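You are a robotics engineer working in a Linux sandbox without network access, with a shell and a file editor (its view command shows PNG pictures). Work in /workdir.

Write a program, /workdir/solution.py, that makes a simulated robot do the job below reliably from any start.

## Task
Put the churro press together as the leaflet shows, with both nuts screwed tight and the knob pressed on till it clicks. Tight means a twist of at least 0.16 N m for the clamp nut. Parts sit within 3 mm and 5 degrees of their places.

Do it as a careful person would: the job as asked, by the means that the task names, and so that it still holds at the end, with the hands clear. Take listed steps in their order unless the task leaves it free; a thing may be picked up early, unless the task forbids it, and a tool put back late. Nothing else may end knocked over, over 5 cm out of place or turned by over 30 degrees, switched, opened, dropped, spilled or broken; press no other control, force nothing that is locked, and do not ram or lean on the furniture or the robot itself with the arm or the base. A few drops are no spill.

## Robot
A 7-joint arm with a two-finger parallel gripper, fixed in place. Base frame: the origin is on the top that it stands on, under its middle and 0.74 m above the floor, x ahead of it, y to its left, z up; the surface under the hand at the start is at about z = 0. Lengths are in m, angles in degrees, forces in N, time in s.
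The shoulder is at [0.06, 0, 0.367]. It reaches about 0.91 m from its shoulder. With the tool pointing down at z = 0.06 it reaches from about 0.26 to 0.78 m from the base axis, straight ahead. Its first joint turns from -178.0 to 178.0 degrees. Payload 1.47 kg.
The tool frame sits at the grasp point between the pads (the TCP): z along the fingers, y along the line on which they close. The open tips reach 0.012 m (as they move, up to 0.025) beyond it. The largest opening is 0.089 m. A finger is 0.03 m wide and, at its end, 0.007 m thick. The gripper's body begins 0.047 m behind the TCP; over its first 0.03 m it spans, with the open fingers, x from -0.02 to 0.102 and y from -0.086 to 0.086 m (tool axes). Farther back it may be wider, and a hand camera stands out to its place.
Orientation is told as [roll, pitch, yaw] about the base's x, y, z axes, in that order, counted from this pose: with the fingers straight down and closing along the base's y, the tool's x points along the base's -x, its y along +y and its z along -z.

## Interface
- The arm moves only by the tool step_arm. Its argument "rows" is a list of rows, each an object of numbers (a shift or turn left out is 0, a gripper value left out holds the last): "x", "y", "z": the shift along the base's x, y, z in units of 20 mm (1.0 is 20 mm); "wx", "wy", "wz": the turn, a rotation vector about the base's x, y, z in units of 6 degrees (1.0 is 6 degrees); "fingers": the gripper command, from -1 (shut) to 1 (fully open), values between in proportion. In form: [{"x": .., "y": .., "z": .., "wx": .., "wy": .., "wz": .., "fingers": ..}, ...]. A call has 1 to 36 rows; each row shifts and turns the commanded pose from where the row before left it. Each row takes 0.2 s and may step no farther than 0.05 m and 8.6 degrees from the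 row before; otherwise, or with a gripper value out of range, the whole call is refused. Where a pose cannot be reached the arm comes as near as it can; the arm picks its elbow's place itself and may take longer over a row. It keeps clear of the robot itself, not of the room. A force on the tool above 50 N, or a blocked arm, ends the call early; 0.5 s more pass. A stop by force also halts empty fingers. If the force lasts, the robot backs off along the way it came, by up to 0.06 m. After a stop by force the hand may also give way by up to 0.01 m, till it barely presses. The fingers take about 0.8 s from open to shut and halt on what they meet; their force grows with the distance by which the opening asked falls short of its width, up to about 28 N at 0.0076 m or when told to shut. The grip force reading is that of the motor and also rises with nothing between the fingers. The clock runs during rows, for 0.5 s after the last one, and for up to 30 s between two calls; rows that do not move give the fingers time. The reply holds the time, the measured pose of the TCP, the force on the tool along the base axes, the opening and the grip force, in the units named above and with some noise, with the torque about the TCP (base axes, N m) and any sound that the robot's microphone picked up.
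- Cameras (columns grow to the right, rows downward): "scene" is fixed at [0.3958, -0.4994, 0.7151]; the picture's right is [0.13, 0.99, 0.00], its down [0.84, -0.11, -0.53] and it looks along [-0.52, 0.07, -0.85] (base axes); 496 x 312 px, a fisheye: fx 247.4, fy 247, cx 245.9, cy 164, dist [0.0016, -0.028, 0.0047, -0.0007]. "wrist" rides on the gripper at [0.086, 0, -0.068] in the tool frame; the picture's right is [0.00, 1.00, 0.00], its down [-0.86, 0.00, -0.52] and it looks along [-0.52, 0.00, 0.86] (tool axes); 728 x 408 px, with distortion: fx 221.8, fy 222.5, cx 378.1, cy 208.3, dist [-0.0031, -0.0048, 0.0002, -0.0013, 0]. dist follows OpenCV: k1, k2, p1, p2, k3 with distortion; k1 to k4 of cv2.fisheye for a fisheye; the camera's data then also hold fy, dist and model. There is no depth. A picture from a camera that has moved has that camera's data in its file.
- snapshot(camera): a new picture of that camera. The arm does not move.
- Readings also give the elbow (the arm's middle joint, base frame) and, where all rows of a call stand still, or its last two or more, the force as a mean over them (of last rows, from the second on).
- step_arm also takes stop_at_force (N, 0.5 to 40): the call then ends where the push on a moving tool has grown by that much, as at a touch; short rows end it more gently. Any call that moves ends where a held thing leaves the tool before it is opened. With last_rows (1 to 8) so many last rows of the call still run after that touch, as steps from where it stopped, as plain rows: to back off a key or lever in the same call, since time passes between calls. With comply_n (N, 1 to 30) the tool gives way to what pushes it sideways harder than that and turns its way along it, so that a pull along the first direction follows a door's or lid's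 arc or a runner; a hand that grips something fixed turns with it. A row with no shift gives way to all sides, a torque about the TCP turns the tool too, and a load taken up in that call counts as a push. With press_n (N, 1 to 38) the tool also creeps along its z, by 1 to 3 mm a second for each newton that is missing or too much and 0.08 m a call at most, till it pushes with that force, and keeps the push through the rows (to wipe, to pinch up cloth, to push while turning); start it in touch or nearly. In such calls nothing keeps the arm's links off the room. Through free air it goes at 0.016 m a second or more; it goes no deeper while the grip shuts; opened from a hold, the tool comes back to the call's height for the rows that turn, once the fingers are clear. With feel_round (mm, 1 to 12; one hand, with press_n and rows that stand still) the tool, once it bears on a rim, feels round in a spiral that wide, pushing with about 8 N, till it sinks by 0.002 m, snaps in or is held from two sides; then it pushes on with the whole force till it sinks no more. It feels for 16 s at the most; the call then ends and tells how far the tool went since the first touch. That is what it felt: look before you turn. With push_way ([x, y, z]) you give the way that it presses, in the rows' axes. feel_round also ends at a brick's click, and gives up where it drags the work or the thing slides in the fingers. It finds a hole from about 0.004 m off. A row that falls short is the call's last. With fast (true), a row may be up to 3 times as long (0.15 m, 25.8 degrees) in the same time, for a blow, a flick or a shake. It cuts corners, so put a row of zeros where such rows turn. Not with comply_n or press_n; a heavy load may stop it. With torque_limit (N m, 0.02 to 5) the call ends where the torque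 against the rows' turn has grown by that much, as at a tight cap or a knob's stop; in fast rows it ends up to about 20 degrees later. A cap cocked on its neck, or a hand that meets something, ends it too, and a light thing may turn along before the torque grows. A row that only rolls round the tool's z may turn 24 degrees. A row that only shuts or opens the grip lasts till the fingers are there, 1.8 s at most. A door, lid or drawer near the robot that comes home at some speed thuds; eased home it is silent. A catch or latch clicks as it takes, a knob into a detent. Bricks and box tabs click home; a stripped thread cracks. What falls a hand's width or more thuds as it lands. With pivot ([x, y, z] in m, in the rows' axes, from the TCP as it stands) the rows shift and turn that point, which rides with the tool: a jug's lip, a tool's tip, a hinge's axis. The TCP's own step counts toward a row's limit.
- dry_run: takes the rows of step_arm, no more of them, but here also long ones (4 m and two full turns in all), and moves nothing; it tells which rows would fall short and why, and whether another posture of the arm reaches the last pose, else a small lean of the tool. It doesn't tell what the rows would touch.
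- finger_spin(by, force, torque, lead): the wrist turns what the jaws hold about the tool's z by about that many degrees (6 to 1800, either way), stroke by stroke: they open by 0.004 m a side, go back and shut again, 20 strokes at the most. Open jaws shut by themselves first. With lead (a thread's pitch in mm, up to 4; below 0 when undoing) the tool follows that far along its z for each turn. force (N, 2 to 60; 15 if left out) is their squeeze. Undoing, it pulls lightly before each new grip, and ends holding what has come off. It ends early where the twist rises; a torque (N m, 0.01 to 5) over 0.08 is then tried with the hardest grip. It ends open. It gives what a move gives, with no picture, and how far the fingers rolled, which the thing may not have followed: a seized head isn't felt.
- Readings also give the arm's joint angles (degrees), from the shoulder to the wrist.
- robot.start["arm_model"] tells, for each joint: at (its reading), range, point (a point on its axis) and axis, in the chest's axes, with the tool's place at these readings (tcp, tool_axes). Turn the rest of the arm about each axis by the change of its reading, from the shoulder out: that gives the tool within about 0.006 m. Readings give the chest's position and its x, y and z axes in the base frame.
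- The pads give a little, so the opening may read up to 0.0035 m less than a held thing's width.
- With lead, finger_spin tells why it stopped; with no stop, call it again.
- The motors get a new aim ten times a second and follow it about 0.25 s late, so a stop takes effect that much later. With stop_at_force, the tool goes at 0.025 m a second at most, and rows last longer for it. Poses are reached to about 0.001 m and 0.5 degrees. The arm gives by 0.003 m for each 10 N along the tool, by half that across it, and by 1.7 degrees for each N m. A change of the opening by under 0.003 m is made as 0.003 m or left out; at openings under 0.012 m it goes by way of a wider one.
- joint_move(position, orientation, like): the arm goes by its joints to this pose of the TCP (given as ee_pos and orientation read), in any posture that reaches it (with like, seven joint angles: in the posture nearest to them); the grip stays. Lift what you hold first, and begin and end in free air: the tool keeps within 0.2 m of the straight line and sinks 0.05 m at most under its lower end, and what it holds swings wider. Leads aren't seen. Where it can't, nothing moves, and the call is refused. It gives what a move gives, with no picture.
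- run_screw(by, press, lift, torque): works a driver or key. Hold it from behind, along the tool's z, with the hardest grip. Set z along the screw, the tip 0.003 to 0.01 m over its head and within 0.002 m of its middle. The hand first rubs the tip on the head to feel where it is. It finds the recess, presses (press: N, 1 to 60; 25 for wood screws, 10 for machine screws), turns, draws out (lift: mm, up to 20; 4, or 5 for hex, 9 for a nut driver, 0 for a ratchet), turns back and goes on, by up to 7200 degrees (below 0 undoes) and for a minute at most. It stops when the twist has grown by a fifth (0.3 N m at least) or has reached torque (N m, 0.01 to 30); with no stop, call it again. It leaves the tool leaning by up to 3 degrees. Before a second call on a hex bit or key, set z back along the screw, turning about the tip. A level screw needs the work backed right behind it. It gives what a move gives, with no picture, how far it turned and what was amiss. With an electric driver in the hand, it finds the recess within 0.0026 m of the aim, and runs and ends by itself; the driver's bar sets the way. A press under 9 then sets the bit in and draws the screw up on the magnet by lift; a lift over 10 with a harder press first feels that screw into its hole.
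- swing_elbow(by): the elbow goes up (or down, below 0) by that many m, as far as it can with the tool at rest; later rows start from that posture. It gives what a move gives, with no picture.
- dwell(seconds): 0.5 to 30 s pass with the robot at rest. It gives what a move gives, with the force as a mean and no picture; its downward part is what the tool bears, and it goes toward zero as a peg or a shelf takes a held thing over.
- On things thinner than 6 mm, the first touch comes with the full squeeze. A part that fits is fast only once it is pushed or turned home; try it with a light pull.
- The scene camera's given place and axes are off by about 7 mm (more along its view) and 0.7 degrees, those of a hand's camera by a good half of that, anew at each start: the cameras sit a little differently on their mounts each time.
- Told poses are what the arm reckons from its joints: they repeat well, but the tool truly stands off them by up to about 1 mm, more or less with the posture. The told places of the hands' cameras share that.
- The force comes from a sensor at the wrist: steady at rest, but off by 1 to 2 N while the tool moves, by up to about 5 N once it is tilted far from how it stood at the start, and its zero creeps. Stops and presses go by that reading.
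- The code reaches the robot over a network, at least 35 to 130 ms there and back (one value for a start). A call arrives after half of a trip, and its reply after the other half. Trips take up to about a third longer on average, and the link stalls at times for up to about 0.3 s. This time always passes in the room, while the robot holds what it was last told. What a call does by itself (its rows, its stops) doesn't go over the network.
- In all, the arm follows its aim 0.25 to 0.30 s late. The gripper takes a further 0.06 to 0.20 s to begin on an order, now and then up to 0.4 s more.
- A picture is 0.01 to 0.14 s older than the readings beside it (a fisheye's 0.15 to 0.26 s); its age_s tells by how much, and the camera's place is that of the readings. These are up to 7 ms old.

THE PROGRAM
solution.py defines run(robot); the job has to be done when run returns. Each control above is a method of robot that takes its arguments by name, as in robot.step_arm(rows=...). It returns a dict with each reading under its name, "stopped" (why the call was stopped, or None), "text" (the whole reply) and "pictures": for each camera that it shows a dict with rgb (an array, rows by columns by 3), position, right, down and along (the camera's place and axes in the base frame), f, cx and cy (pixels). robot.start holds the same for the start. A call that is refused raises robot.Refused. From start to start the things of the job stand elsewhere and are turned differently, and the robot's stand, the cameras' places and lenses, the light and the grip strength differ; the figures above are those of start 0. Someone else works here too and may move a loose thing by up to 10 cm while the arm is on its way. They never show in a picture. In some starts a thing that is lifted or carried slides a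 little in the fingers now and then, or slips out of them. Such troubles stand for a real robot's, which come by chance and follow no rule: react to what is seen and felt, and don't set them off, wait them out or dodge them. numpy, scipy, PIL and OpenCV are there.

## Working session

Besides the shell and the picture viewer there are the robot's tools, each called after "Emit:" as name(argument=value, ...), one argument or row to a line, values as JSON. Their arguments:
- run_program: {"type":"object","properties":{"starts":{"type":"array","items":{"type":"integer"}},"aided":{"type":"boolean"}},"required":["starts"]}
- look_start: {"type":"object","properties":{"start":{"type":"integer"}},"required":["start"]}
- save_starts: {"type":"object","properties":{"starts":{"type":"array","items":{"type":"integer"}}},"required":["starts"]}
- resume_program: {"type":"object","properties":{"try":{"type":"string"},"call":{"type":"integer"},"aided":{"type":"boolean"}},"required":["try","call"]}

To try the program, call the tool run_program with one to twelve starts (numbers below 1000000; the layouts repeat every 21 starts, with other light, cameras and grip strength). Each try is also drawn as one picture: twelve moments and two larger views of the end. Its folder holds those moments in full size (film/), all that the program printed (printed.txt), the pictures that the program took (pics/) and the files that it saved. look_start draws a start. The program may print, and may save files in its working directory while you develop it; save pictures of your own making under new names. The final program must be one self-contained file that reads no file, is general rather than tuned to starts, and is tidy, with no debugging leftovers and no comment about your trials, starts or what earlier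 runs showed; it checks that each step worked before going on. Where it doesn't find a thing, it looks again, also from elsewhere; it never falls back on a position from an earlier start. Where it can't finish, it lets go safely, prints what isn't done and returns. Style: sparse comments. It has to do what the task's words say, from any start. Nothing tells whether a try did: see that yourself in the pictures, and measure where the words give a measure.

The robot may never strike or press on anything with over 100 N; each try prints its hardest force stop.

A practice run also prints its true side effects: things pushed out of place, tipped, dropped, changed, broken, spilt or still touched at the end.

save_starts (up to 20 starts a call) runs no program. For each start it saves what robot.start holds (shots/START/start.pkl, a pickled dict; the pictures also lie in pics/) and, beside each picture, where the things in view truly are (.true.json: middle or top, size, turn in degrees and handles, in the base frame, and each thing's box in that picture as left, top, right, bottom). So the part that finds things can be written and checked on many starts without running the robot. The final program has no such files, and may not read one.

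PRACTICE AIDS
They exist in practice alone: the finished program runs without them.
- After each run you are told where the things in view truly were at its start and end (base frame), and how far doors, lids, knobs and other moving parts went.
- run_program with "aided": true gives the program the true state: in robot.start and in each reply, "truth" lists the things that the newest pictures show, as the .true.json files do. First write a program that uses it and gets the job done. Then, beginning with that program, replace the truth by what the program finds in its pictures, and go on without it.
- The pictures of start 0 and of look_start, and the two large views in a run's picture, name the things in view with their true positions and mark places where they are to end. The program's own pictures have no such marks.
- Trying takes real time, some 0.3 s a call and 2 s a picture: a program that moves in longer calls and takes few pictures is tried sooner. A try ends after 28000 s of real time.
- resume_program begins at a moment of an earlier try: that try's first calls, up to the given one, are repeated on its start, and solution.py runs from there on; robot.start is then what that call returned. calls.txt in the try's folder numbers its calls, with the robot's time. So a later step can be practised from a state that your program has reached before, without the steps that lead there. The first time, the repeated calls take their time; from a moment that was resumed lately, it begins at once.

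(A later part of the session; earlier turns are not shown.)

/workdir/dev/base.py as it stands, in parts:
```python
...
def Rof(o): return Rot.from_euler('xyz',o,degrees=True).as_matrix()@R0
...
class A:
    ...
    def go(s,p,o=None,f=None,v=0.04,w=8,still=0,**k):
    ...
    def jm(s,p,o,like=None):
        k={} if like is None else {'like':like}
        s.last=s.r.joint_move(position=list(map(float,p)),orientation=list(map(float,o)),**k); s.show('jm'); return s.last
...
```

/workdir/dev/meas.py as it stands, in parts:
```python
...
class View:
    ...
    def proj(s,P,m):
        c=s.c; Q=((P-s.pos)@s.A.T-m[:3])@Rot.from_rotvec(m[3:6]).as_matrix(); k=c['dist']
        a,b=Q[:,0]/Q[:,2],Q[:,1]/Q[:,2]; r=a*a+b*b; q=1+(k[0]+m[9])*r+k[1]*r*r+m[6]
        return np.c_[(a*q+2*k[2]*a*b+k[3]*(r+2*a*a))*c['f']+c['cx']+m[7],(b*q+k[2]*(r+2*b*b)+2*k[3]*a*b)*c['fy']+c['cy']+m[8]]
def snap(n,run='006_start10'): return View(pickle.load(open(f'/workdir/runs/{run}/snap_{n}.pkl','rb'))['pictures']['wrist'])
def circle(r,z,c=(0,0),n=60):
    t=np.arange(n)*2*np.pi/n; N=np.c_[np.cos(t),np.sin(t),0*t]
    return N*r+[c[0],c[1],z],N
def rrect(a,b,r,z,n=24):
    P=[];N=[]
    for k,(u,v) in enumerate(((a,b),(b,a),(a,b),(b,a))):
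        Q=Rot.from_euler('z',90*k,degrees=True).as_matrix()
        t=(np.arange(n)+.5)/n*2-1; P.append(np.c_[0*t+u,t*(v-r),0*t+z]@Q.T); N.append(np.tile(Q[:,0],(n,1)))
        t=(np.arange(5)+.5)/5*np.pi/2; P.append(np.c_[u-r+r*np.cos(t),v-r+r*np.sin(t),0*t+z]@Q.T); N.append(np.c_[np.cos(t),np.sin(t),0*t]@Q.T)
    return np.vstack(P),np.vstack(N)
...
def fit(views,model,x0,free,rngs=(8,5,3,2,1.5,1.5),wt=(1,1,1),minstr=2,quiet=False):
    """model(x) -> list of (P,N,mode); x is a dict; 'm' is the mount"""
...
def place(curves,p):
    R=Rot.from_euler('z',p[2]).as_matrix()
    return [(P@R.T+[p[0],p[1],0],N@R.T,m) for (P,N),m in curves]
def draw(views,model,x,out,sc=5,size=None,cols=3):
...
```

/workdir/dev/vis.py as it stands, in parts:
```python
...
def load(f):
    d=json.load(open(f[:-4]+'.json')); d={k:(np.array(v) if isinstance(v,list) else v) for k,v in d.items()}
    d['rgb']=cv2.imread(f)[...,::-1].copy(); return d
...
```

View /workdir/dev/m.png

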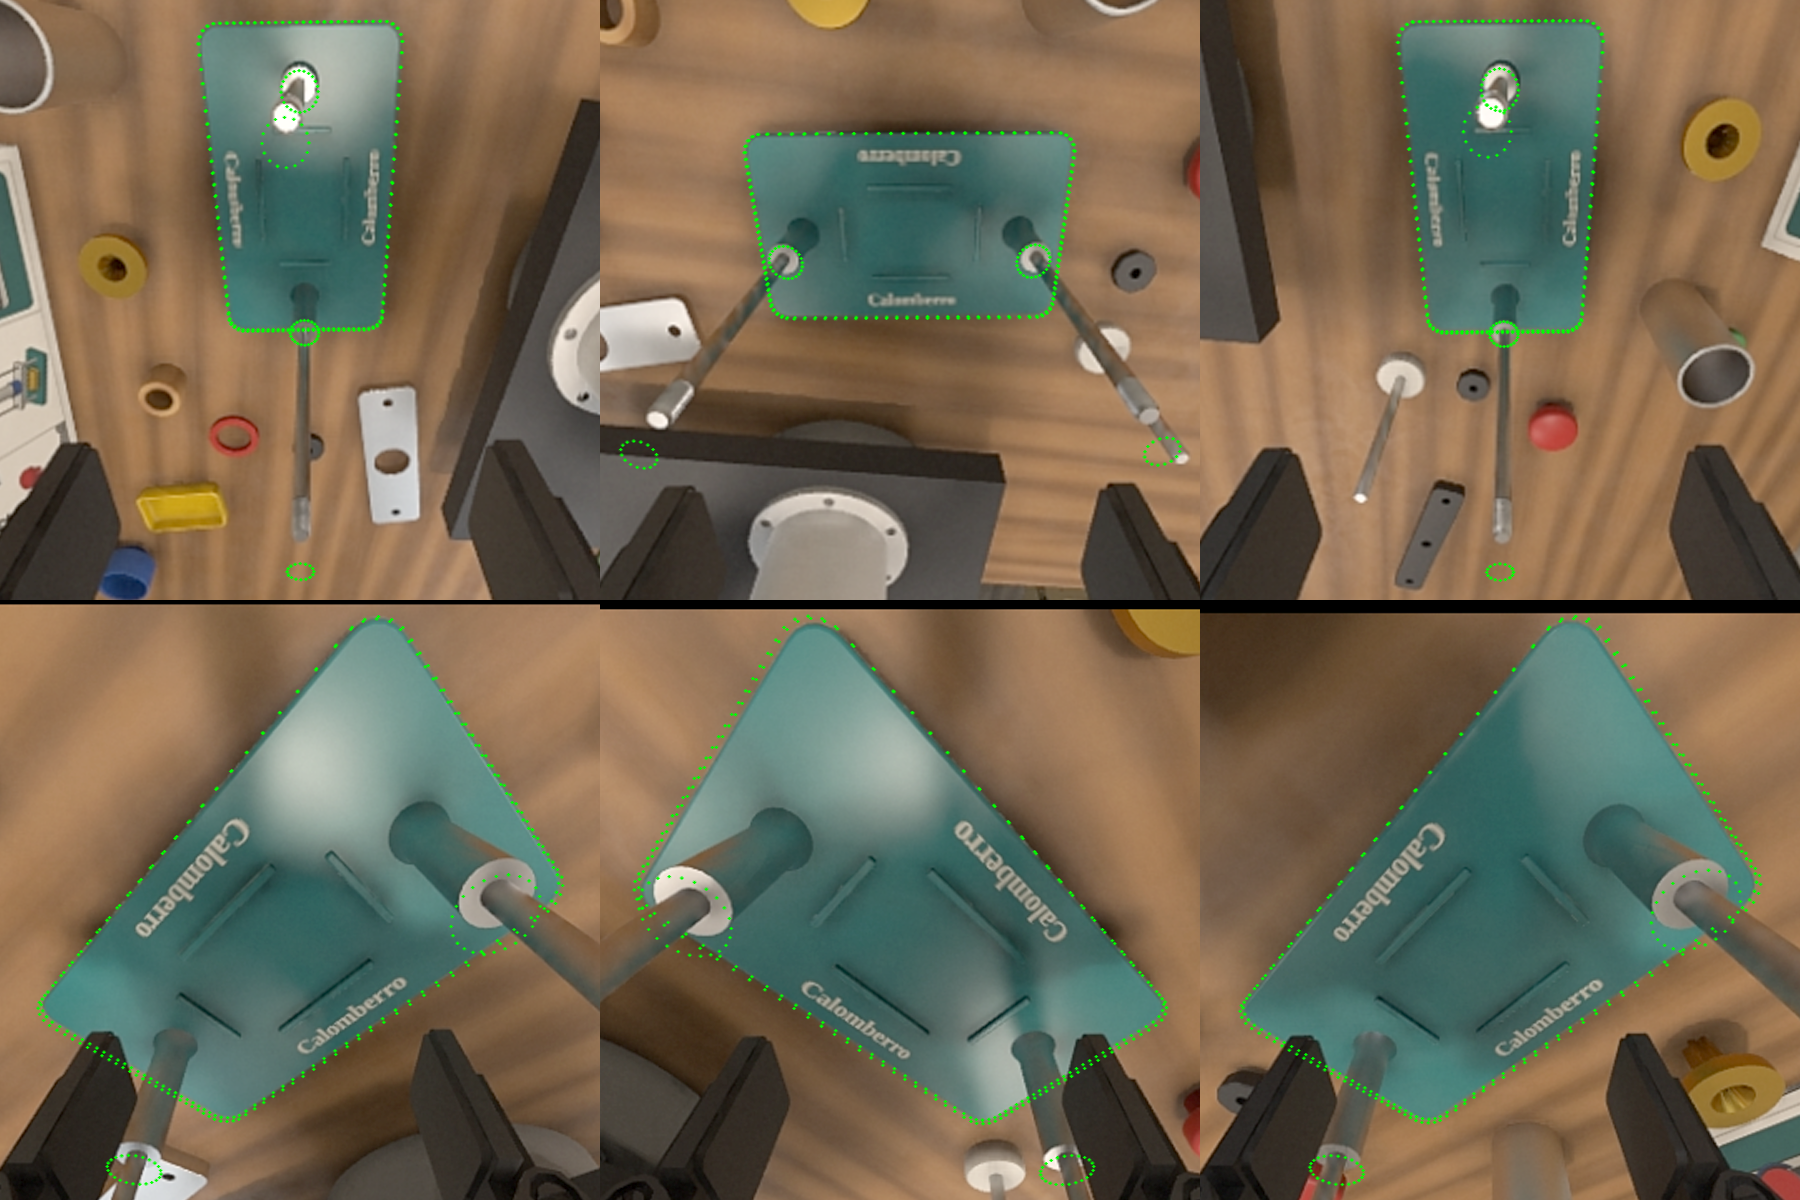

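```bash
cd /workdir/dev; cat > m1.py <<'E'
from meas import *
names=['stand0','stand1','stand2','stand3','stand4','stand5','standlow0','standlow1','standlow2','standlow3','mount0']
V=[snap(n) for n in names]
def model(x,v):
    a,b,r,z=x['base']; d,r1,z1,r2,z2=x['post']
    c=[(rrect(a,b,r,z),'far')]
    for s in (1,-1): c+=[(circle(r1,z1,(s*d,0),24),'all'),(circle(r2,z2,(s*d,0),16),'far')]
    c+=[(rrect(a,b,r,x['z0'][0]),'near')]
    return place(c,x['p'])
x0=dict(m=np.zeros(10),p=[.291,-.044,np.radians(-84)],base=[.11,.065,.012,.012],post=[.075,.009,.072,.004,.245],z0=[0.012])
x,_,_=fit(V,lambda x,v:[model(x,v)[i] for i in (0,5)],x0,dict(m=range(6),p=None),rngs=(10,6,4,3,2))
x,_,_=fit(V,model,x,dict(m=range(6),p=None,post=[0,1,2,3],base=[2,3],z0=None),rngs=(6,4,3,2,1.5))
x,o,rs=fit(V,model,x,dict(m=range(6),p=None,post=[0,1,2,3],base=None,z0=None),rngs=(2,1.5))
x2,o,rs=fit(V,model,x,dict(m=None,p=None,post=[0,1,2,3],base=None,z0=None),rngs=(2,1.5))
draw(V[:3]+V[6:9],model,x,'/workdir/dev/m.png')
pickle.dump(x,open('/workdir/dev/x1.pkl','wb'))
E
time python3 m1.py
```

```text
n 1192 mad 0.382 {'m': array([ 0.0038, -0.0026, -0.0009, -0.0001,  0.0021,  0.0043,  0.    ,  0.    ,  0.    ,  0.    ]), 'p': array([ 0.2908, -0.043 , -1.4637])}
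n 1734 mad 0.352 {'m': array([ 0.0041, -0.0014, -0.0027, -0.0001,  0.0005,  0.0067,  0.    ,  0.    ,  0.    ,  0.    ]), 'p': array([ 0.2909, -0.0429, -1.4662]), 'post': array([0.0778, 0.009 , 0.0755, 0.0031, 0.245 ]), 'base': array([0.11  , 0.065 , 0.0129, 0.0144]), 'z0': array([0.0169])}
n 1689 mad 0.276 {'m': array([ 0.0042, -0.0008, -0.0022,  0.0015, -0.0001,  0.0072,  0.    ,  0.    ,  0.    ,  0.    ]), 'p': array([ 0.291 , -0.0427, -1.4668]), 'post': array([0.0777, 0.009 , 0.0758, 0.0032, 0.245 ]), 'base': array([0.1097, 0.0648, 0.0126, 0.0147]), 'z0': array([0.0168])}
n 1661 mad 0.263 {'m': array([ 0.0042, -0.0011, -0.0015, -0.0001, -0.0028,  0.0079, -0.0041, -0.5689, -0.0061, -0.0049]), 'p': array([ 0.291 , -0.0427, -1.4677]), 'post': array([0.0778, 0.0091, 0.0757, 0.0031, 0.245 ]), 'base': array([0.11  , 0.0649, 0.0127, 0.0147]), 'z0': array([0.0173])}
real	0m23.434s
user	0m38.253s
sys	0m0.088s
```

View /workdir/dev/m.png

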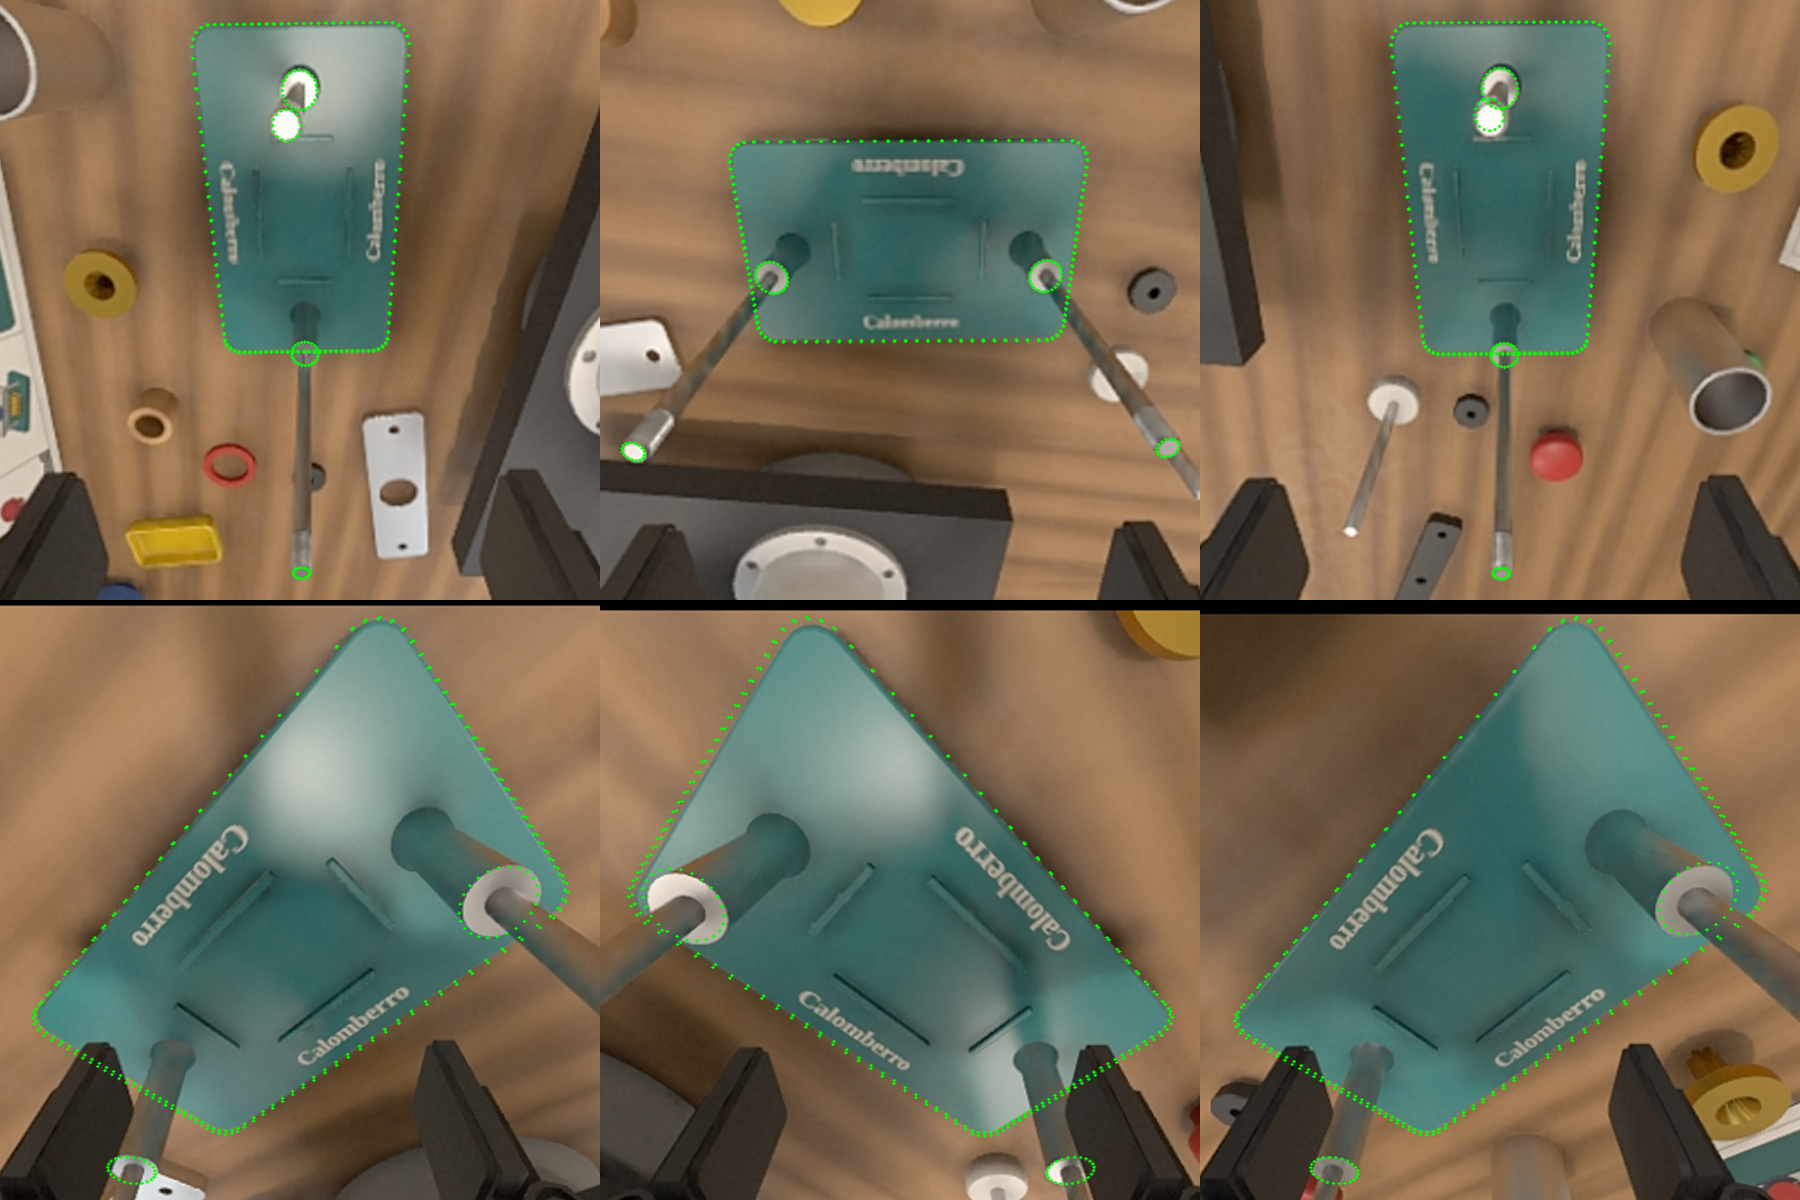

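```bash
cd /workdir/dev; cat > m2.py <<'E'
from meas import *
x1=pickle.load(open('x1.pkl','rb'))
def octo(a,z):
    P=[];N=[]
    for k in range(8):
        Q=Rot.from_euler('z',45*k,degrees=True).as_matrix(); t=np.linspace(-.3,.3,5)*a
        P.append(np.c_[0*t+a,t,0*t+z]@Q.T); N.append(np.tile(Q[:,0],(5,1)))
    return np.vstack(P),np.vstack(N)
def inv(c): return c[0],-c[1]
J={
'pan':(['pan0','pan1','plate0','holder1'],[.396,.307,-168],[.045,.028,.007,.0025,.043,.026],lambda d:[(rrect(d[0],d[1],d[2],.018),'far'),(inv(rrect(d[0]-d[3],d[1]-d[3],d[2]-d[3],.018)),'far'),(rrect(d[4],d[5],d[2],0),'near')]),
'plate':(['plate0','plate1','plate2','nut1'],[.176,.216,-77],[.094,.027,.008,.017,.078,.005],lambda d:[(rrect(d[0],d[1],d[2],.012),'all'),(inv(circle(d[3],.012)),'all'),(inv(circle(d[5],.012,(d[4],0),20)),'all'),(inv(circle(d[5],.012,(-d[4],0),20)),'all')]),
'bar':(['bar0','bar1','bar2'],[.236,-.447,-105],[.094,.018,.008,.005,.078,.005],lambda d:[(rrect(d[0],d[1],d[2],.014),'far'),(inv(circle(d[3],.014,n=20)),'all'),(inv(circle(d[5],.014,(d[4],0),20)),'all'),(inv(circle(d[5],.014,(-d[4],0),20)),'all')]),
'holder':(['holder0','holder1','holder2'],[.462,.411,0],[.0295,.026,.012,.013,.018],lambda d:[(circle(d[0],.044),'far'),(inv(circle(d[1],.044)),'far'),(circle(d[0],d[2]),'near'),(inv(circle(d[3],d[4])),'near')]),
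'nozzle':(['nozzle0','nozzle1','standlow0'],[.43,.014,0],[.025,.011,.031],lambda d:[(circle(d[0],.037),'all'),(inv(circle(d[1],.037)),'all'),(circle(d[0],d[2]),'near')]),
'ring':(['ring0','ring1','nut0','plate0'],[.341,.203,0],[.025,.018,.0],lambda d:[(circle(d[0],.008),'far'),(inv(circle(d[1],.008)),'far'),(circle(d[0],d[2]),'near')]),
'barrel':(['barrel0','barrel1','collar0'],[.442,-.122,0],[.0255,.0225],lambda d:[(circle(d[0],.11),'all'),(inv(circle(d[1],.11)),'all')]),
'plunger':(['plunger0','plunger1','knob0','standlow0'],[.212,-.212,0],[.0215,.014,.003],lambda d:[(circle(d[0],d[1]),'far'),(circle(d[0],0),'near'),(circle(d[2],.152,n=16),'far')]),
'collar':(['collar0','collar1','barrel0'],[.503,-.152,0],[.014,.005],lambda d:[(circle(d[0],.012),'far'),(inv(circle(d[1],.012,n=20)),'all')]),
'nut':(['nut0','nut1','plate0'],[.264,.205,-18+22.5],[.015,.004],lambda d:[(octo(d[0],.015),'far'),(inv(circle(d[1],.015,n=20)),'all')]),
'knob':(['knob0','knob1'],[.357,-.251,0],[.024,.028,.016],lambda d:[(circle(d[0],d[1]),'far'),(circle(d[0],d[2]),'near')]),
}
T=[]
for n,(names,p,d,f) in J.items():
    V=[snap(k) for k in names]; model=lambda x,v:place(f(x['d']),x['p'])
    x=dict(m=x1['m'],p=[p[0],p[1],np.radians(p[2])],d=d)
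    x,_,_=fit(V,model,x,dict(p=None),rngs=(4,3),quiet=True)
    print(n,end=' ');x,_,_=fit(V,model,x,dict(p=None,d=None),rngs=(3,2,1.5,1.5))
    T+=[cv2.resize(t,(460,460)) for t in draw(V[:1],model,x,None,cols=1)]
T.append(T[0]*0)
cv2.imwrite('m.png',np.vstack([np.hstack(T[i:i+4]) for i in range(0,12,4)]))
E
time python3 m2.py
```

```text
pan n 592 mad 0.339 {'p': array([ 0.3956,  0.3079, -2.9312]), 'd': array([0.0447, 0.0271, 0.0084, 0.0015, 0.0434, 0.026 ])}
plate n 774 mad 0.437 {'p': array([ 0.1761,  0.2157, -1.3373]), 'd': array([0.0938, 0.0268, 0.0094, 0.0187, 0.0775, 0.0048])}
bar n 489 mad 0.473 {'p': array([ 0.2365, -0.4464, -1.8425]), 'd': array([0.0932, 0.018 , 0.0084, 0.006 , 0.0776, 0.005 ])}
holder n 342 mad 0.230 {'p': array([ 0.4621,  0.4104, -0.0035]), 'd': array([0.0296, 0.0269, 0.0147, 0.0114, 0.0188])}
nozzle n 391 mad 0.405 {'p': array([ 0.4298,  0.015 , -0.1742]), 'd': array([0.0248, 0.0109, 0.0289])}
ring n 312 mad 0.563 {'p': array([ 0.3402,  0.2026, -0.4187]), 'd': array([0.0244, 0.0181, 0.0008])}
barrel n 307 mad 0.254 {'p': array([ 0.4421, -0.1219,  0.2223]), 'd': array([0.0253, 0.0224])}
plunger n 231 mad 0.394 {'p': array([ 0.2119, -0.2111, -0.0049]), 'd': array([0.021 , 0.0161, 0.0043])}
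collar n 159 mad 0.250 {'p': array([ 0.5025, -0.1512, -0.0101]), 'd': array([0.0138, 0.0055])}
nut n 125 mad 0.673 {'p': array([ 0.2637,  0.2052, -0.2888]), 'd': array([0.0148, 0.0041])}
knob n 120 mad 0.256 {'p': array([ 0.3568, -0.2506,  0.4429]), 'd': array([0.0233, 0.0284, 0.0162])}
real	0m5.711s
user	0m5.878s
sys	0m0.072s
```

View /workdir/dev/m.png

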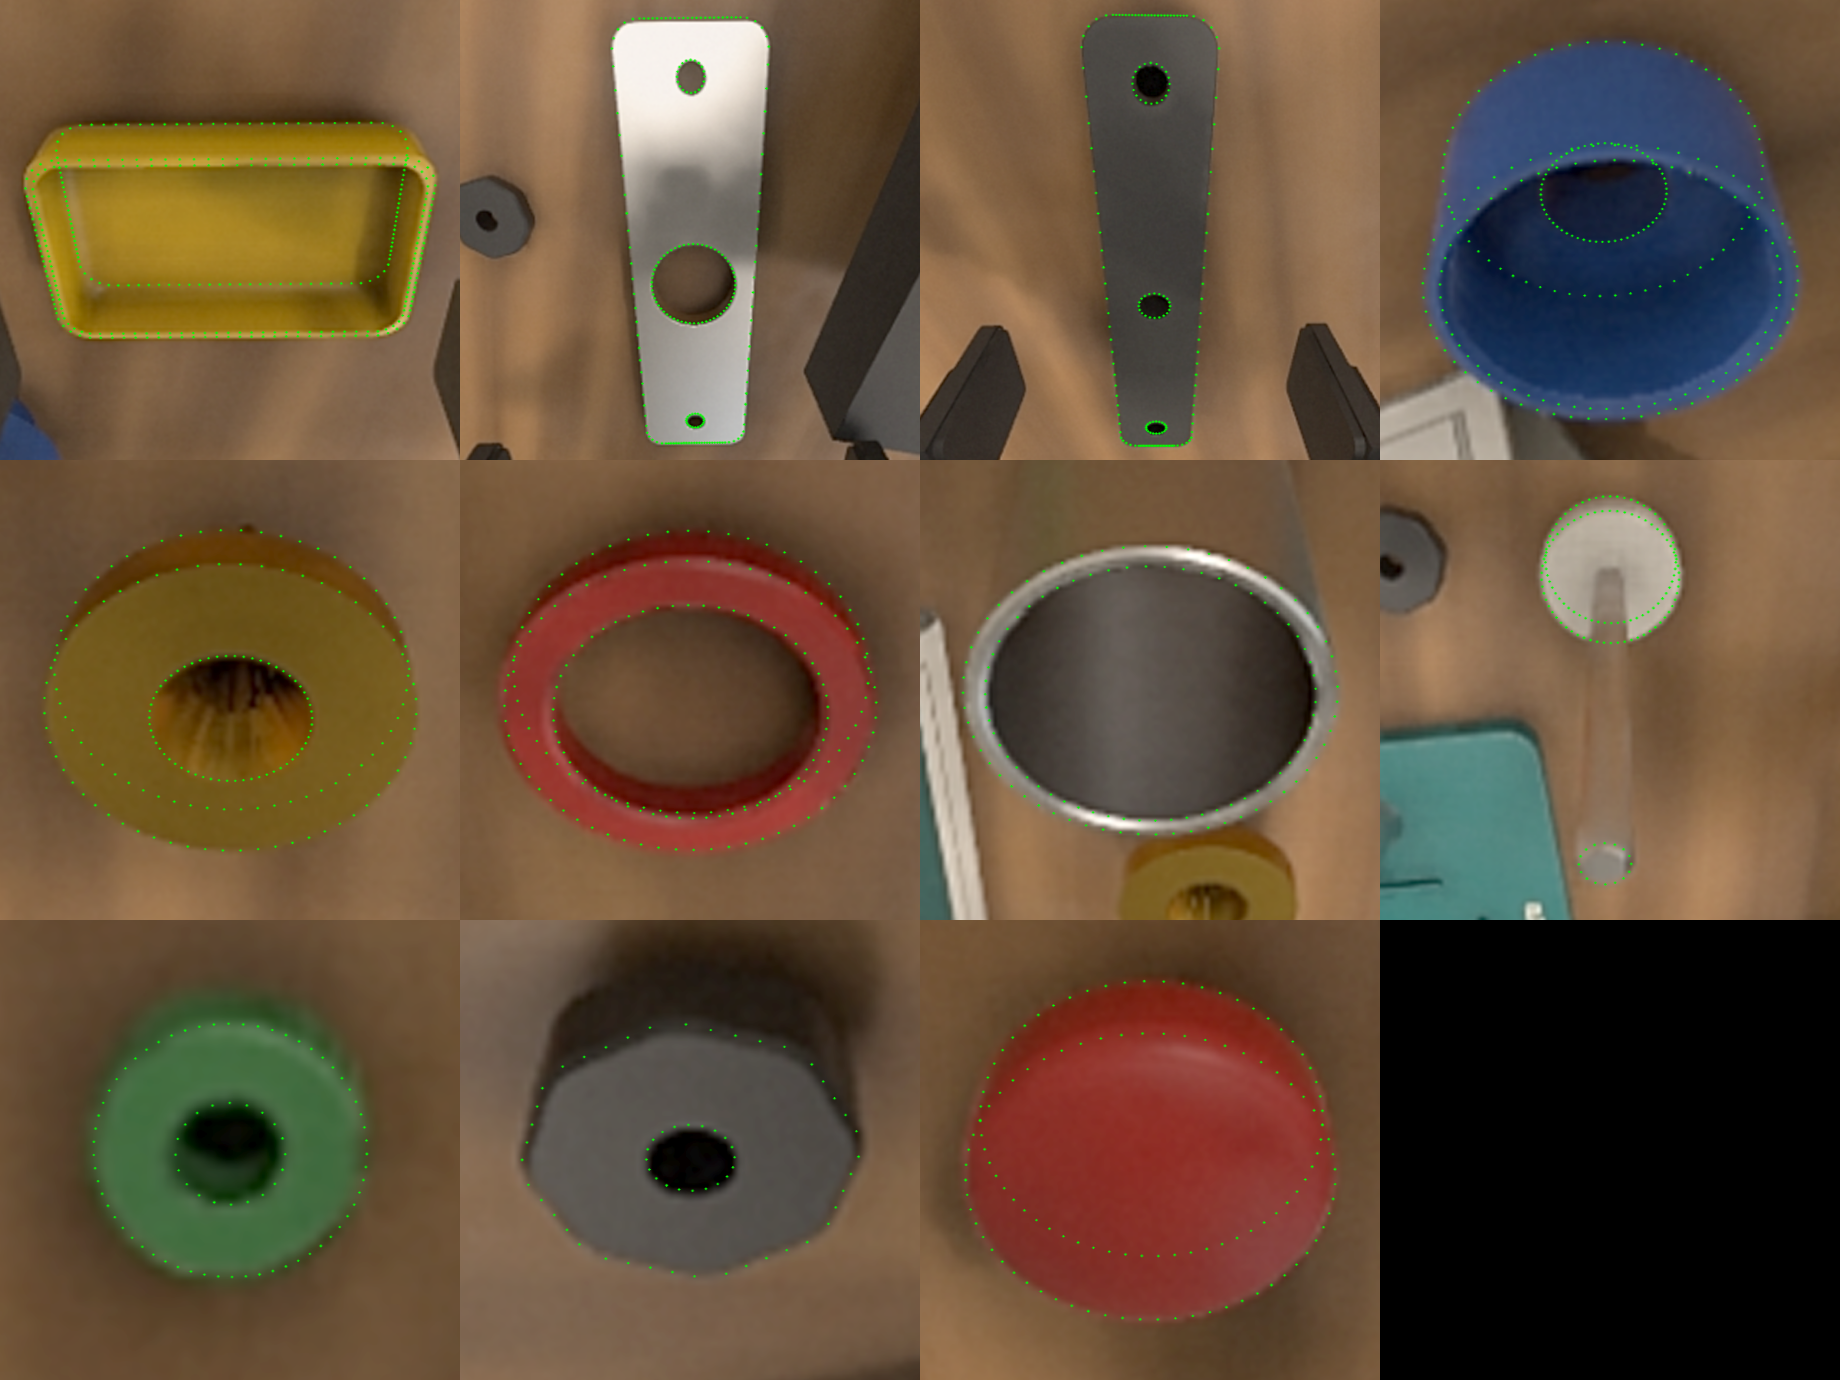

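```bash
cd /workdir/dev; cat > m3.py <<'E'
from meas import *
x1=pickle.load(open('x1.pkl','rb')); m=x1['m']
def rect(n,z,x0,x1_,y0,y1,res=0.001):
    v=snap(n); X,Y=np.meshgrid(np.arange(x1_,x0,-res),np.arange(y1,y0,-res),indexing='ij')
    P=np.c_[X.ravel(),Y.ravel(),0*X.ravel()+z]; uv=v.proj(P,m); uv[(P-v.pos)@v.A[2]<.02]=-9; uv=uv.astype(np.float32).reshape(*X.shape,2)
    im=cv2.remap(v.c['rgb'][...,::-1],uv[...,0],uv[...,1],cv2.INTER_LINEAR); im=(255*(im/255)**.6).astype(np.uint8)
    for a in np.arange(-1,1,.05):
        cv2.line(im,(0,int((x1_-a)/res)),(2000,int((x1_-a)/res)),(0,255,255) if abs(a)<1e-6 else (0,120,0)); cv2.line(im,(int((y1-a)/res),0),(int((y1-a)/res),2000),(0,255,255) if abs(a)<1e-6 else (0,120,0))
    return im
T=[rect(n,0.1,-.25,.25,-.22,.22) for n in ('stand0','stand2','mountb0','mountc0')]
cv2.imwrite('m.png',np.vstack([np.hstack(T),cv2.resize(np.hstack([(255*(snap(n).c['rgb'][...,::-1]/255)**.6).astype(np.uint8) for n in ('plate1','standlow1')]),(1760,493))]))
E
python3 m3.py
```

```text
(no output)
```

View /workdir/dev/m.png

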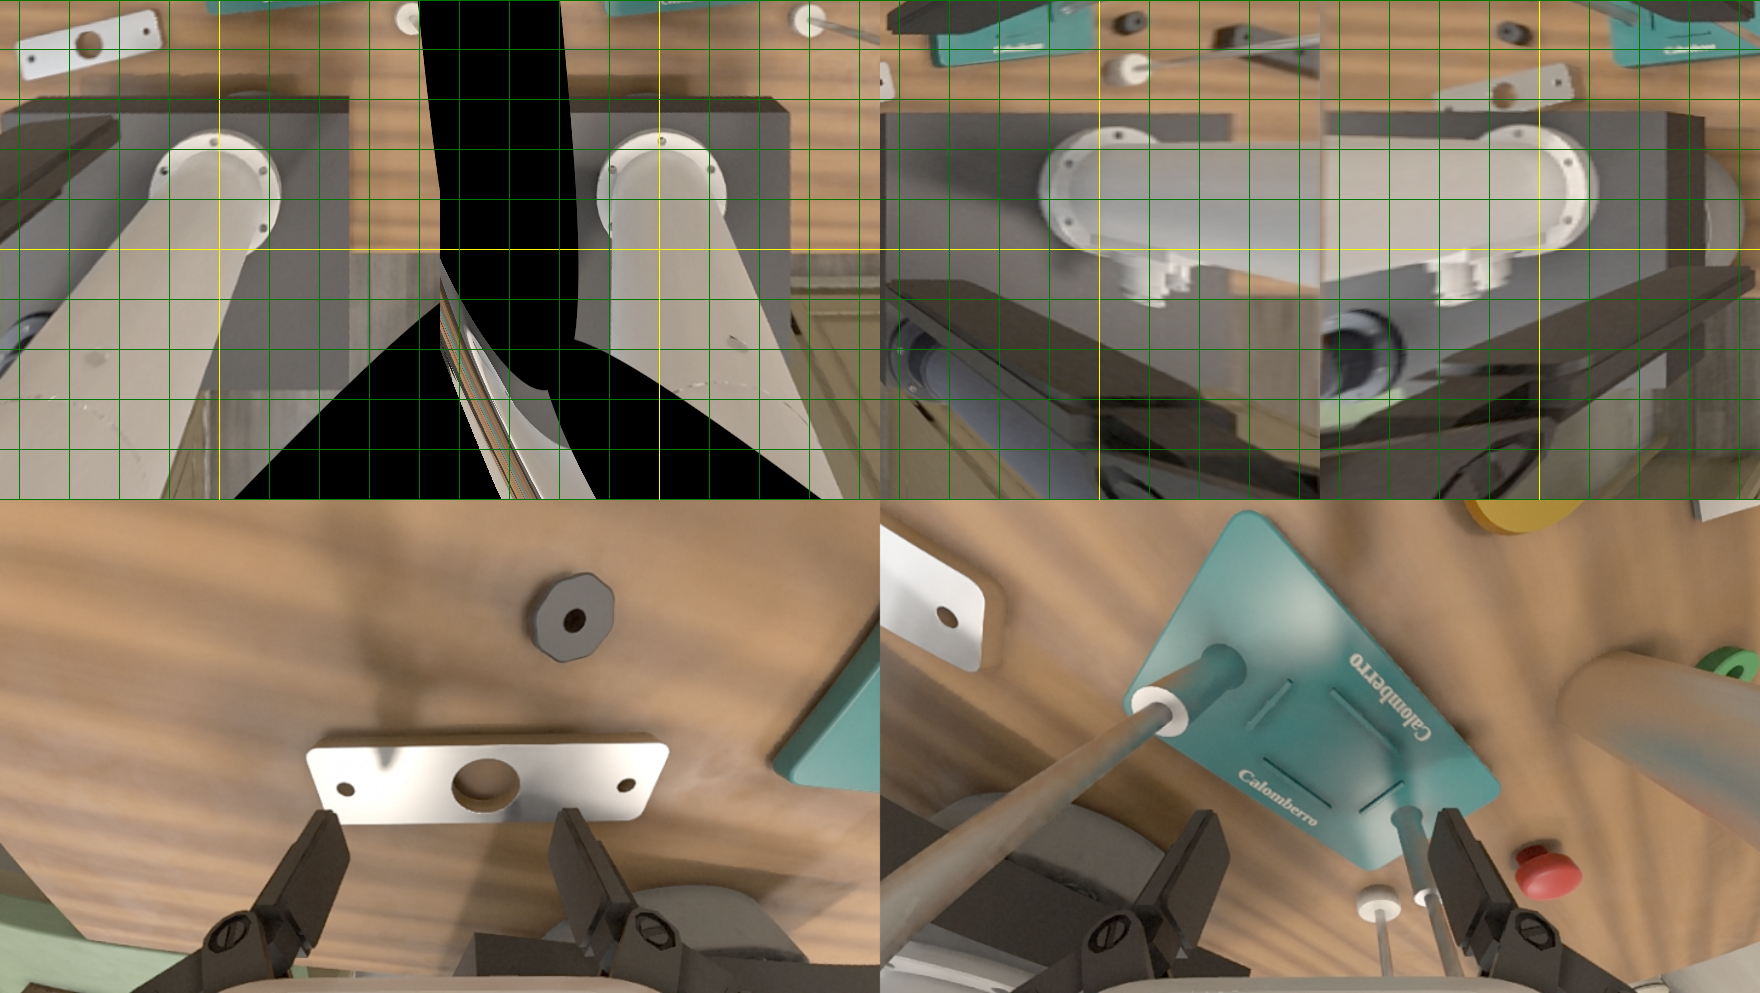

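```bash
cd /workdir; cat dev/base.py > solution.py; cat >> solution.py <<'E'
def run(robot):
    a=A(robot)
    def dry(*way):
        rows=[]; p,R=a.p,a.R
        for q,Q in way:
            rv=Rot.from_matrix(Q@R.T).as_rotvec(degrees=True); d=np.array(q)-p
            rows.append(dict(zip(('x','y','z','wx','wy','wz'),[*map(float,d/.02),*map(float,rv/6)]))); p,R=np.array(q),Q
        r=robot.dry_run(rows=rows); return r
    def ori(yaw,az,tilt):
        return Rot.from_rotvec(np.radians(tilt)*np.array([np.sin(np.radians(az)),-np.cos(np.radians(az)),0])).as_matrix()@Rof([0,0,yaw])
    a.go([0.40,-0.215,0.40])
    for yaw in (180,90,-90):
        a.jm([0.35,0,0.36],[0,0,yaw],like=[0,-30,0,140,0,70,(180-yaw+180)%360-180])
        for x in (0.28,0.25,0.22,0.20,0.18,0.17):
            for tilt in (0,-10,-20):
                R=ori(yaw,0,tilt)
                r=dry(([x+0.02,0,0.2],R),([x,0,0.026],R)); print(yaw,x,tilt,r['text'].replace('\n',' | '))
    print(r)
    a.jm([0.55,0,0.36],[0,0,180],like=[0,0,0,120,0,60,0])
    for x,tilt in ((0.77,0),(0.78,0),(0.80,10),(0.815,10),(0.84,20),(0.85,20),(0.865,30),(0.875,30),(0.89,45),(0.90,45)):
        R=ori(180,0,tilt)
        r=dry(([x-0.05,0,0.15],R),([x,0,0.026],R)); print(x,tilt,r['text'].replace('\n',' | '))
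E
```

```text
(no output)
```

Emit:
run_program(
  starts=[10],
  aided=true,
)

```text
start 10: the program ran to its end; ended at 19 s after 69 calls; force stops 0; side effects: none; picture: runs/007_start10/film.png
truly, at the start (base frame, m): press stand middle [0.291, -0.044, 0.122], turned -84.0 degrees; drip pan middle [0.396, 0.307, 0.009], turned -168.0 degrees; bridge plate middle [0.176, 0.216, 0.006], turned -77.0 degrees; nozzle holder middle [0.462, 0.411, 0.022], turned -164.0 degrees; star nozzle middle [0.43, 0.014, 0.019], turned -77.0 degrees; seal ring middle [0.341, 0.203, 0.004], turned 173.0 degrees; dough barrel middle [0.442, -0.122, 0.055], turned -171.0 degrees; dough plunger middle [0.212, -0.212, 0.076], turned 113.0 degrees; guide bar middle [0.236, -0.447, 0.007], turned -105.0 degrees; stop collar middle [0.503, -0.152, 0.006], turned -94.0 degrees; clamp nut middle [0.264, 0.205, 0.008], turned -18.0 degrees; clamp nut middle [0.278, -0.217, 0.008], turned 119.0 degrees; palm knob middle [0.357, -0.251, 0.017], turned -136.0 degrees; churro press leaflet middle [0.598, 0.148, 0.133], turned -90.0 degrees
truly, at the end (base frame, m): press stand middle [0.291, -0.044, 0.122], turned -84.0 degrees; drip pan middle [0.396, 0.307, 0.009], turned -168.0 degrees; bridge plate middle [0.176, 0.216, 0.006], turned -77.0 degrees; nozzle holder middle [0.462, 0.411, 0.022], turned -164.0 degrees; star nozzle middle [0.43, 0.014, 0.019], turned -77.0 degrees; seal ring middle [0.341, 0.203, 0.004], turned 173.0 degrees; dough barrel middle [0.442, -0.122, 0.055], turned -171.0 degrees; dough plunger middle [0.212, -0.212, 0.076], turned 113.0 degrees; guide bar middle [0.236, -0.447, 0.007], turned -105.0 degrees; stop collar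 middle [0.503, -0.152, 0.006], turned -94.0 degrees; clamp nut middle [0.264, 0.205, 0.008], turned -18.0 degrees; clamp nut middle [0.278, -0.217, 0.008], turned 119.0 degrees; palm knob middle [0.357, -0.251, 0.017], turned -136.0 degrees; churro press leaflet middle [0.598, 0.148, 0.133], turned -90.0 degrees; nozzle rest middle [0.405, 0.14, 0.016], turned 90.0 degrees
ilt': 0, 'foot_top_z': [0.0, 0.245]}, {'name': 'drip pan', 'centre': [0.396, 0.307, 0.009], 'size': [0.09, 0.056, 0.018], 'yaw': -168.0, 'tilt': 0, 'foot_top_z': [0.0, 0.018]}, {'name': 'bridge plate', 'centre': [0.176, 0.216, 0.006], 'size': [0.188, 0.054, 0.012], 'yaw': -77.0, 'tilt': 0, 'foot_top_z': [0.0, 0.012]}, {'name': 'nozzle holder', 'centre': [0.462, 0.411, 0.022], 'size': [0.059, 0.059, 0.044], 'yaw': -164.0, 'tilt': 0, 'foot_top_z': [0.0, 0.044]}, {'name': 'star nozzle', 'centre': [0.43, 0.014, 0.019], 'size': [0.05, 0.05, 0.037], 'yaw': -77.0, 'tilt': 0, 'foot_top_z': [0.0, 0.037]}, {'name': 'seal ring', 'centre': [0.341, 0.203, 0.004], 'size': [0.05, 0.05, 0.008], 'yaw': 173.0, 'tilt': 0, 'foot_top_z': [0.0, 0.008]}, {'name': 'dough barrel', 'centre': [0.442, -0.122, 0.055], 'size': [0.051, 0.051, 0.11], 'yaw': -171.0, 'tilt': 0, 'foot_top_z': [0.0, 0.11]}, {'name': 'dough plunger', 'centre': [0.212, -0.212, 0.076], 'size': [0.043, 0.043, 0.152], 'yaw': 113.0, 'tilt': 0, 'foot_top_z': [0.0, 0.152]}, {'name': 'guide bar', 'centre': [0.236, -0.447, 0.007], 'size': [0.188, 0.036, 0.014], 'yaw': -105.0, 'tilt': 0, 'foot_top_z': [0.0, 0.014]}, {'name': 'stop collar', 'centre': [0.503, -0.152, 0.006], 'size': [0.028, 0.027, 0.012], 'yaw': -94.0, 'tilt': 0, 'foot_top_z': [0.0, 0.012]}, {'name': 'clamp nut', 'centre': [0.264, 0.205, 0.008], 'size': [0.032, 0.032, 0.015], 'yaw': -18.0, 'tilt': 0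, 'foot_top_z': [0.0, 0.015]}, {'name': 'clamp nut', 'centre': [0.278, -0.217, 0.008], 'size': [0.032, 0.032, 0.015], 'yaw': 119.0, 'tilt': 0, 'foot_top_z': [0.0, 0.015]}, {'name': 'palm knob', 'centre': [0.357, -0.251, 0.017], 'size': [0.048, 0.048, 0.034], 'yaw': -136.0, 'tilt': 0, 'foot_top_z': [0.0, 0.034]}, {'name': 'nozzle rest', 'centre': [0.405, 0.14, 0.016], 'size': [0.038, 0.038, 0.032], 'yaw': 90.0, 'tilt': 0, 'foot_top_z': [0.0, 0.032]}, {'name': 'churro press leaflet', 'centre': [0.598, 0.148, 0.133], 'size': [0.42, 0.193, 0.265], 'yaw': -90.0, 'tilt': 0, 'foot_top_z': [0.0, 0.265]}], 'pictures': {}}
jm 18.1 [0.5505, 0.0002, 0.3596] [-0.1, -0.2, 179.9] F [-0.1, 0.0, -0.1] M [-0.01, -0.02, -0.01] op 0.0888 0.0 [-1.2, 3.0, 1.2, 108.0, 0.0, 69.2, 0.1] None
0.77 0 every row is in reach
0.78 0 every row is in reach
0.8 10 every row is in reach
0.815 10 every row is in reach
0.84 20 every row is in reach
0.85 20 every row is in reach
0.865 30 every row is in reach
0.875 30 every row is in reach
0.89 45 every row is in reach
0.9 45 every row is in reach
```

```bash
cd /workdir; cut -c1-420 runs/007_start10/printed.txt | head -42
```

```text
go 1.5 [0.3998, -0.2148, 0.4006] [0.1, -0.1, 0.0] F [-0.1, 0.1, 0.0] M [-0.02, -0.01, -0.01] op 0.0888 0.1 [-29.0, -15.0, -3.0, 120.4, -0.7, 74.6, 148.3] None
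jm 5.2 [0.3502, 0.0002, 0.3602] [0.2, 0.0, -179.7] F [-0.1, 0.0, -0.1] M [0.0, 0.0, 0.0] op 0.0888 0.1 [0.3, -37.4, -0.1, 144.2, -0.3, 73.2, 0.0] None
180 0.28 0 every row is in reach
180 0.28 -10 every row is in reach
180 0.28 -20 every row is in reach
180 0.25 0 every row is in reach
180 0.25 -10 every row is in reach
180 0.25 -20 every row is in reach
180 0.22 0 would fall short: row 2 (row 2: joint 4 at its end (1 is at the shoulder); short by 0.11 m and 0.0 degrees; another posture of the arm reaches the last pose)
180 0.22 -10 every row is in reach
180 0.22 -20 every row is in reach
180 0.2 0 would fall short: row 2 (row 2: joint 2, 4 at its end (1 is at the shoulder); short by 0.149 m and 0.0 degrees; another posture of the arm reaches the last pose)
180 0.2 -10 every row is in reach
180 0.2 -20 every row is in reach
180 0.18 0 would fall short: row 2 (row 2: joint 2, 4 at its end (1 is at the shoulder); short by 0.175 m and 0.0 degrees; no clear posture reaches the last pose from here; it does with the tool turned by [0.0, 15.0, 0.0] degrees about the base axes)
180 0.18 -10 would fall short: row 2 (row 2: the arm would meet the robot's body; short by 0.03 m and 0.0 degrees; no clear posture reaches the last pose from here; it does with the tool turned by [-10.0, 11.0, 2.0] degrees about the base axes)
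180 0.18 -20 every row is in reach
180 0.17 0 would fall short: row 1, 2 (row 1: joint 2, 4 at its end (1 is at the shoulder); short by 0.008 m and 0.0 degrees; no clear posture reaches the last pose from here; it does with the tool turned by [-21.0, 21.0, 0.0] degrees about the base axes)
180 0.17 -10 would fall short: row 2 (row 2: joint 2, 4 at its end (1 is at the shoulder); short by 0.115 m and 0.0 degrees; no clear posture reaches the last pose from here; it does with the tool turned by [-10.0, 11.0, 2.0] degrees about the base axes)
180 0.17 -20 every row is in reach
jm 8.9 [0.35, 0.0005, 0.36] [0.1, 0.1, 90.0] F [0.0, 0.1, -0.2] M [-0.01, 0.0, 0.0] op 0.0888 0.0 [-2.1, -37.3, 1.8, 144.1, 1.1, 73.3, 89.1] None
90 0.28 0 every row is in reach
90 0.28 -10 every row is in reach
90 0.28 -20 every row is in reach
90 0.25 0 every row is in reach
90 0.25 -10 every row is in reach
90 0.25 -20 every row is in reach
90 0.22 0 would fall short: row 2 (row 2: joint 4 at its end (1 is at the shoulder); short by 0.11 m and 0.0 degrees; no clear posture reaches the last pose from here; it does with the tool turned by [-11.0, 11.0, 0.0] degrees about the base axes)
90 0.22 -10 every row is in reach
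90 0.22 -20 every row is in reach
90 0.2 0 would fall short: row 2 (row 2: joint 2, 4 at its end (1 is at the shoulder); short by 0.149 m and 0.0 degrees; no clear posture reaches the last pose from here; it does with the tool turned by [-21.0, 21.0, 0.0] degrees about the base axes)
90 0.2 -10 would fall short: row 2 (row 2: the arm would meet the robot's body; short by 0.07 m and 0.0 degrees; no clear posture reaches the last pose from here; it does with the tool turned by [-10.0, 11.0, 2.0] degrees about the base axes)
90 0.2 -20 would fall short: row 2 (row 2: the arm would meet the robot's body; short by 0.023 m and 0.0 degrees; no clear posture reaches the last pose from here; it does with the tool turned by [-10.0, 11.0, 4.0] degrees about the base axes)
90 0.18 0 would fall short: row 1, 2 (row 1: joint 4 at its end (1 is at the shoulder); short by 0.03 m and 0.0 degrees; no clear posture reaches the last pose from here)
90 0.18 -10 would fall short: row 2 (row 2: the arm would meet the robot's body; short by 0.149 m and 0.0 degrees; no clear posture reaches the last pose from here; it does with the tool turned by [0.0, 30.0, 0.0] degrees about the base axes)
90 0.18 -20 would fall short: row 2 (row 2: the arm would meet the robot's body; short by 0.122 m and 0.0 degrees; no clear posture reaches the last pose from here; it does with the tool turned by [-20.0, 21.0, 7.0] degrees about the base axes)
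90 0.17 0 would fall short: row 1, 2 (row 1: the arm would meet the robot's body; short by 0.037 m and 0.0 degrees; no clear posture reaches the last pose from here)
90 0.17 -10 would fall short: row 1, 2 (row 1: the arm would meet the robot's body; short by 0.021 m and 1.0 degrees; no clear posture reaches the last pose from here)
90 0.17 -20 would fall short: row 2 (row 2: the arm would meet the robot's body; short by 0.138 m and 0.0 degrees; no clear posture reaches the last pose from here)
jm 14.3 [0.3502, 0.0004, 0.3595] [0.1, 0.2, -90.2] F [-0.1, -0.1, 0.0] M [0.02, -0.01, -0.01] op 0.0888 0.0 [1.3, -37.5, -1.1, 144.4, -0.5, 73.0, -89.3] None
-90 0.28 0 every row is in reach
-90 0.28 -10 every row is in reach
```

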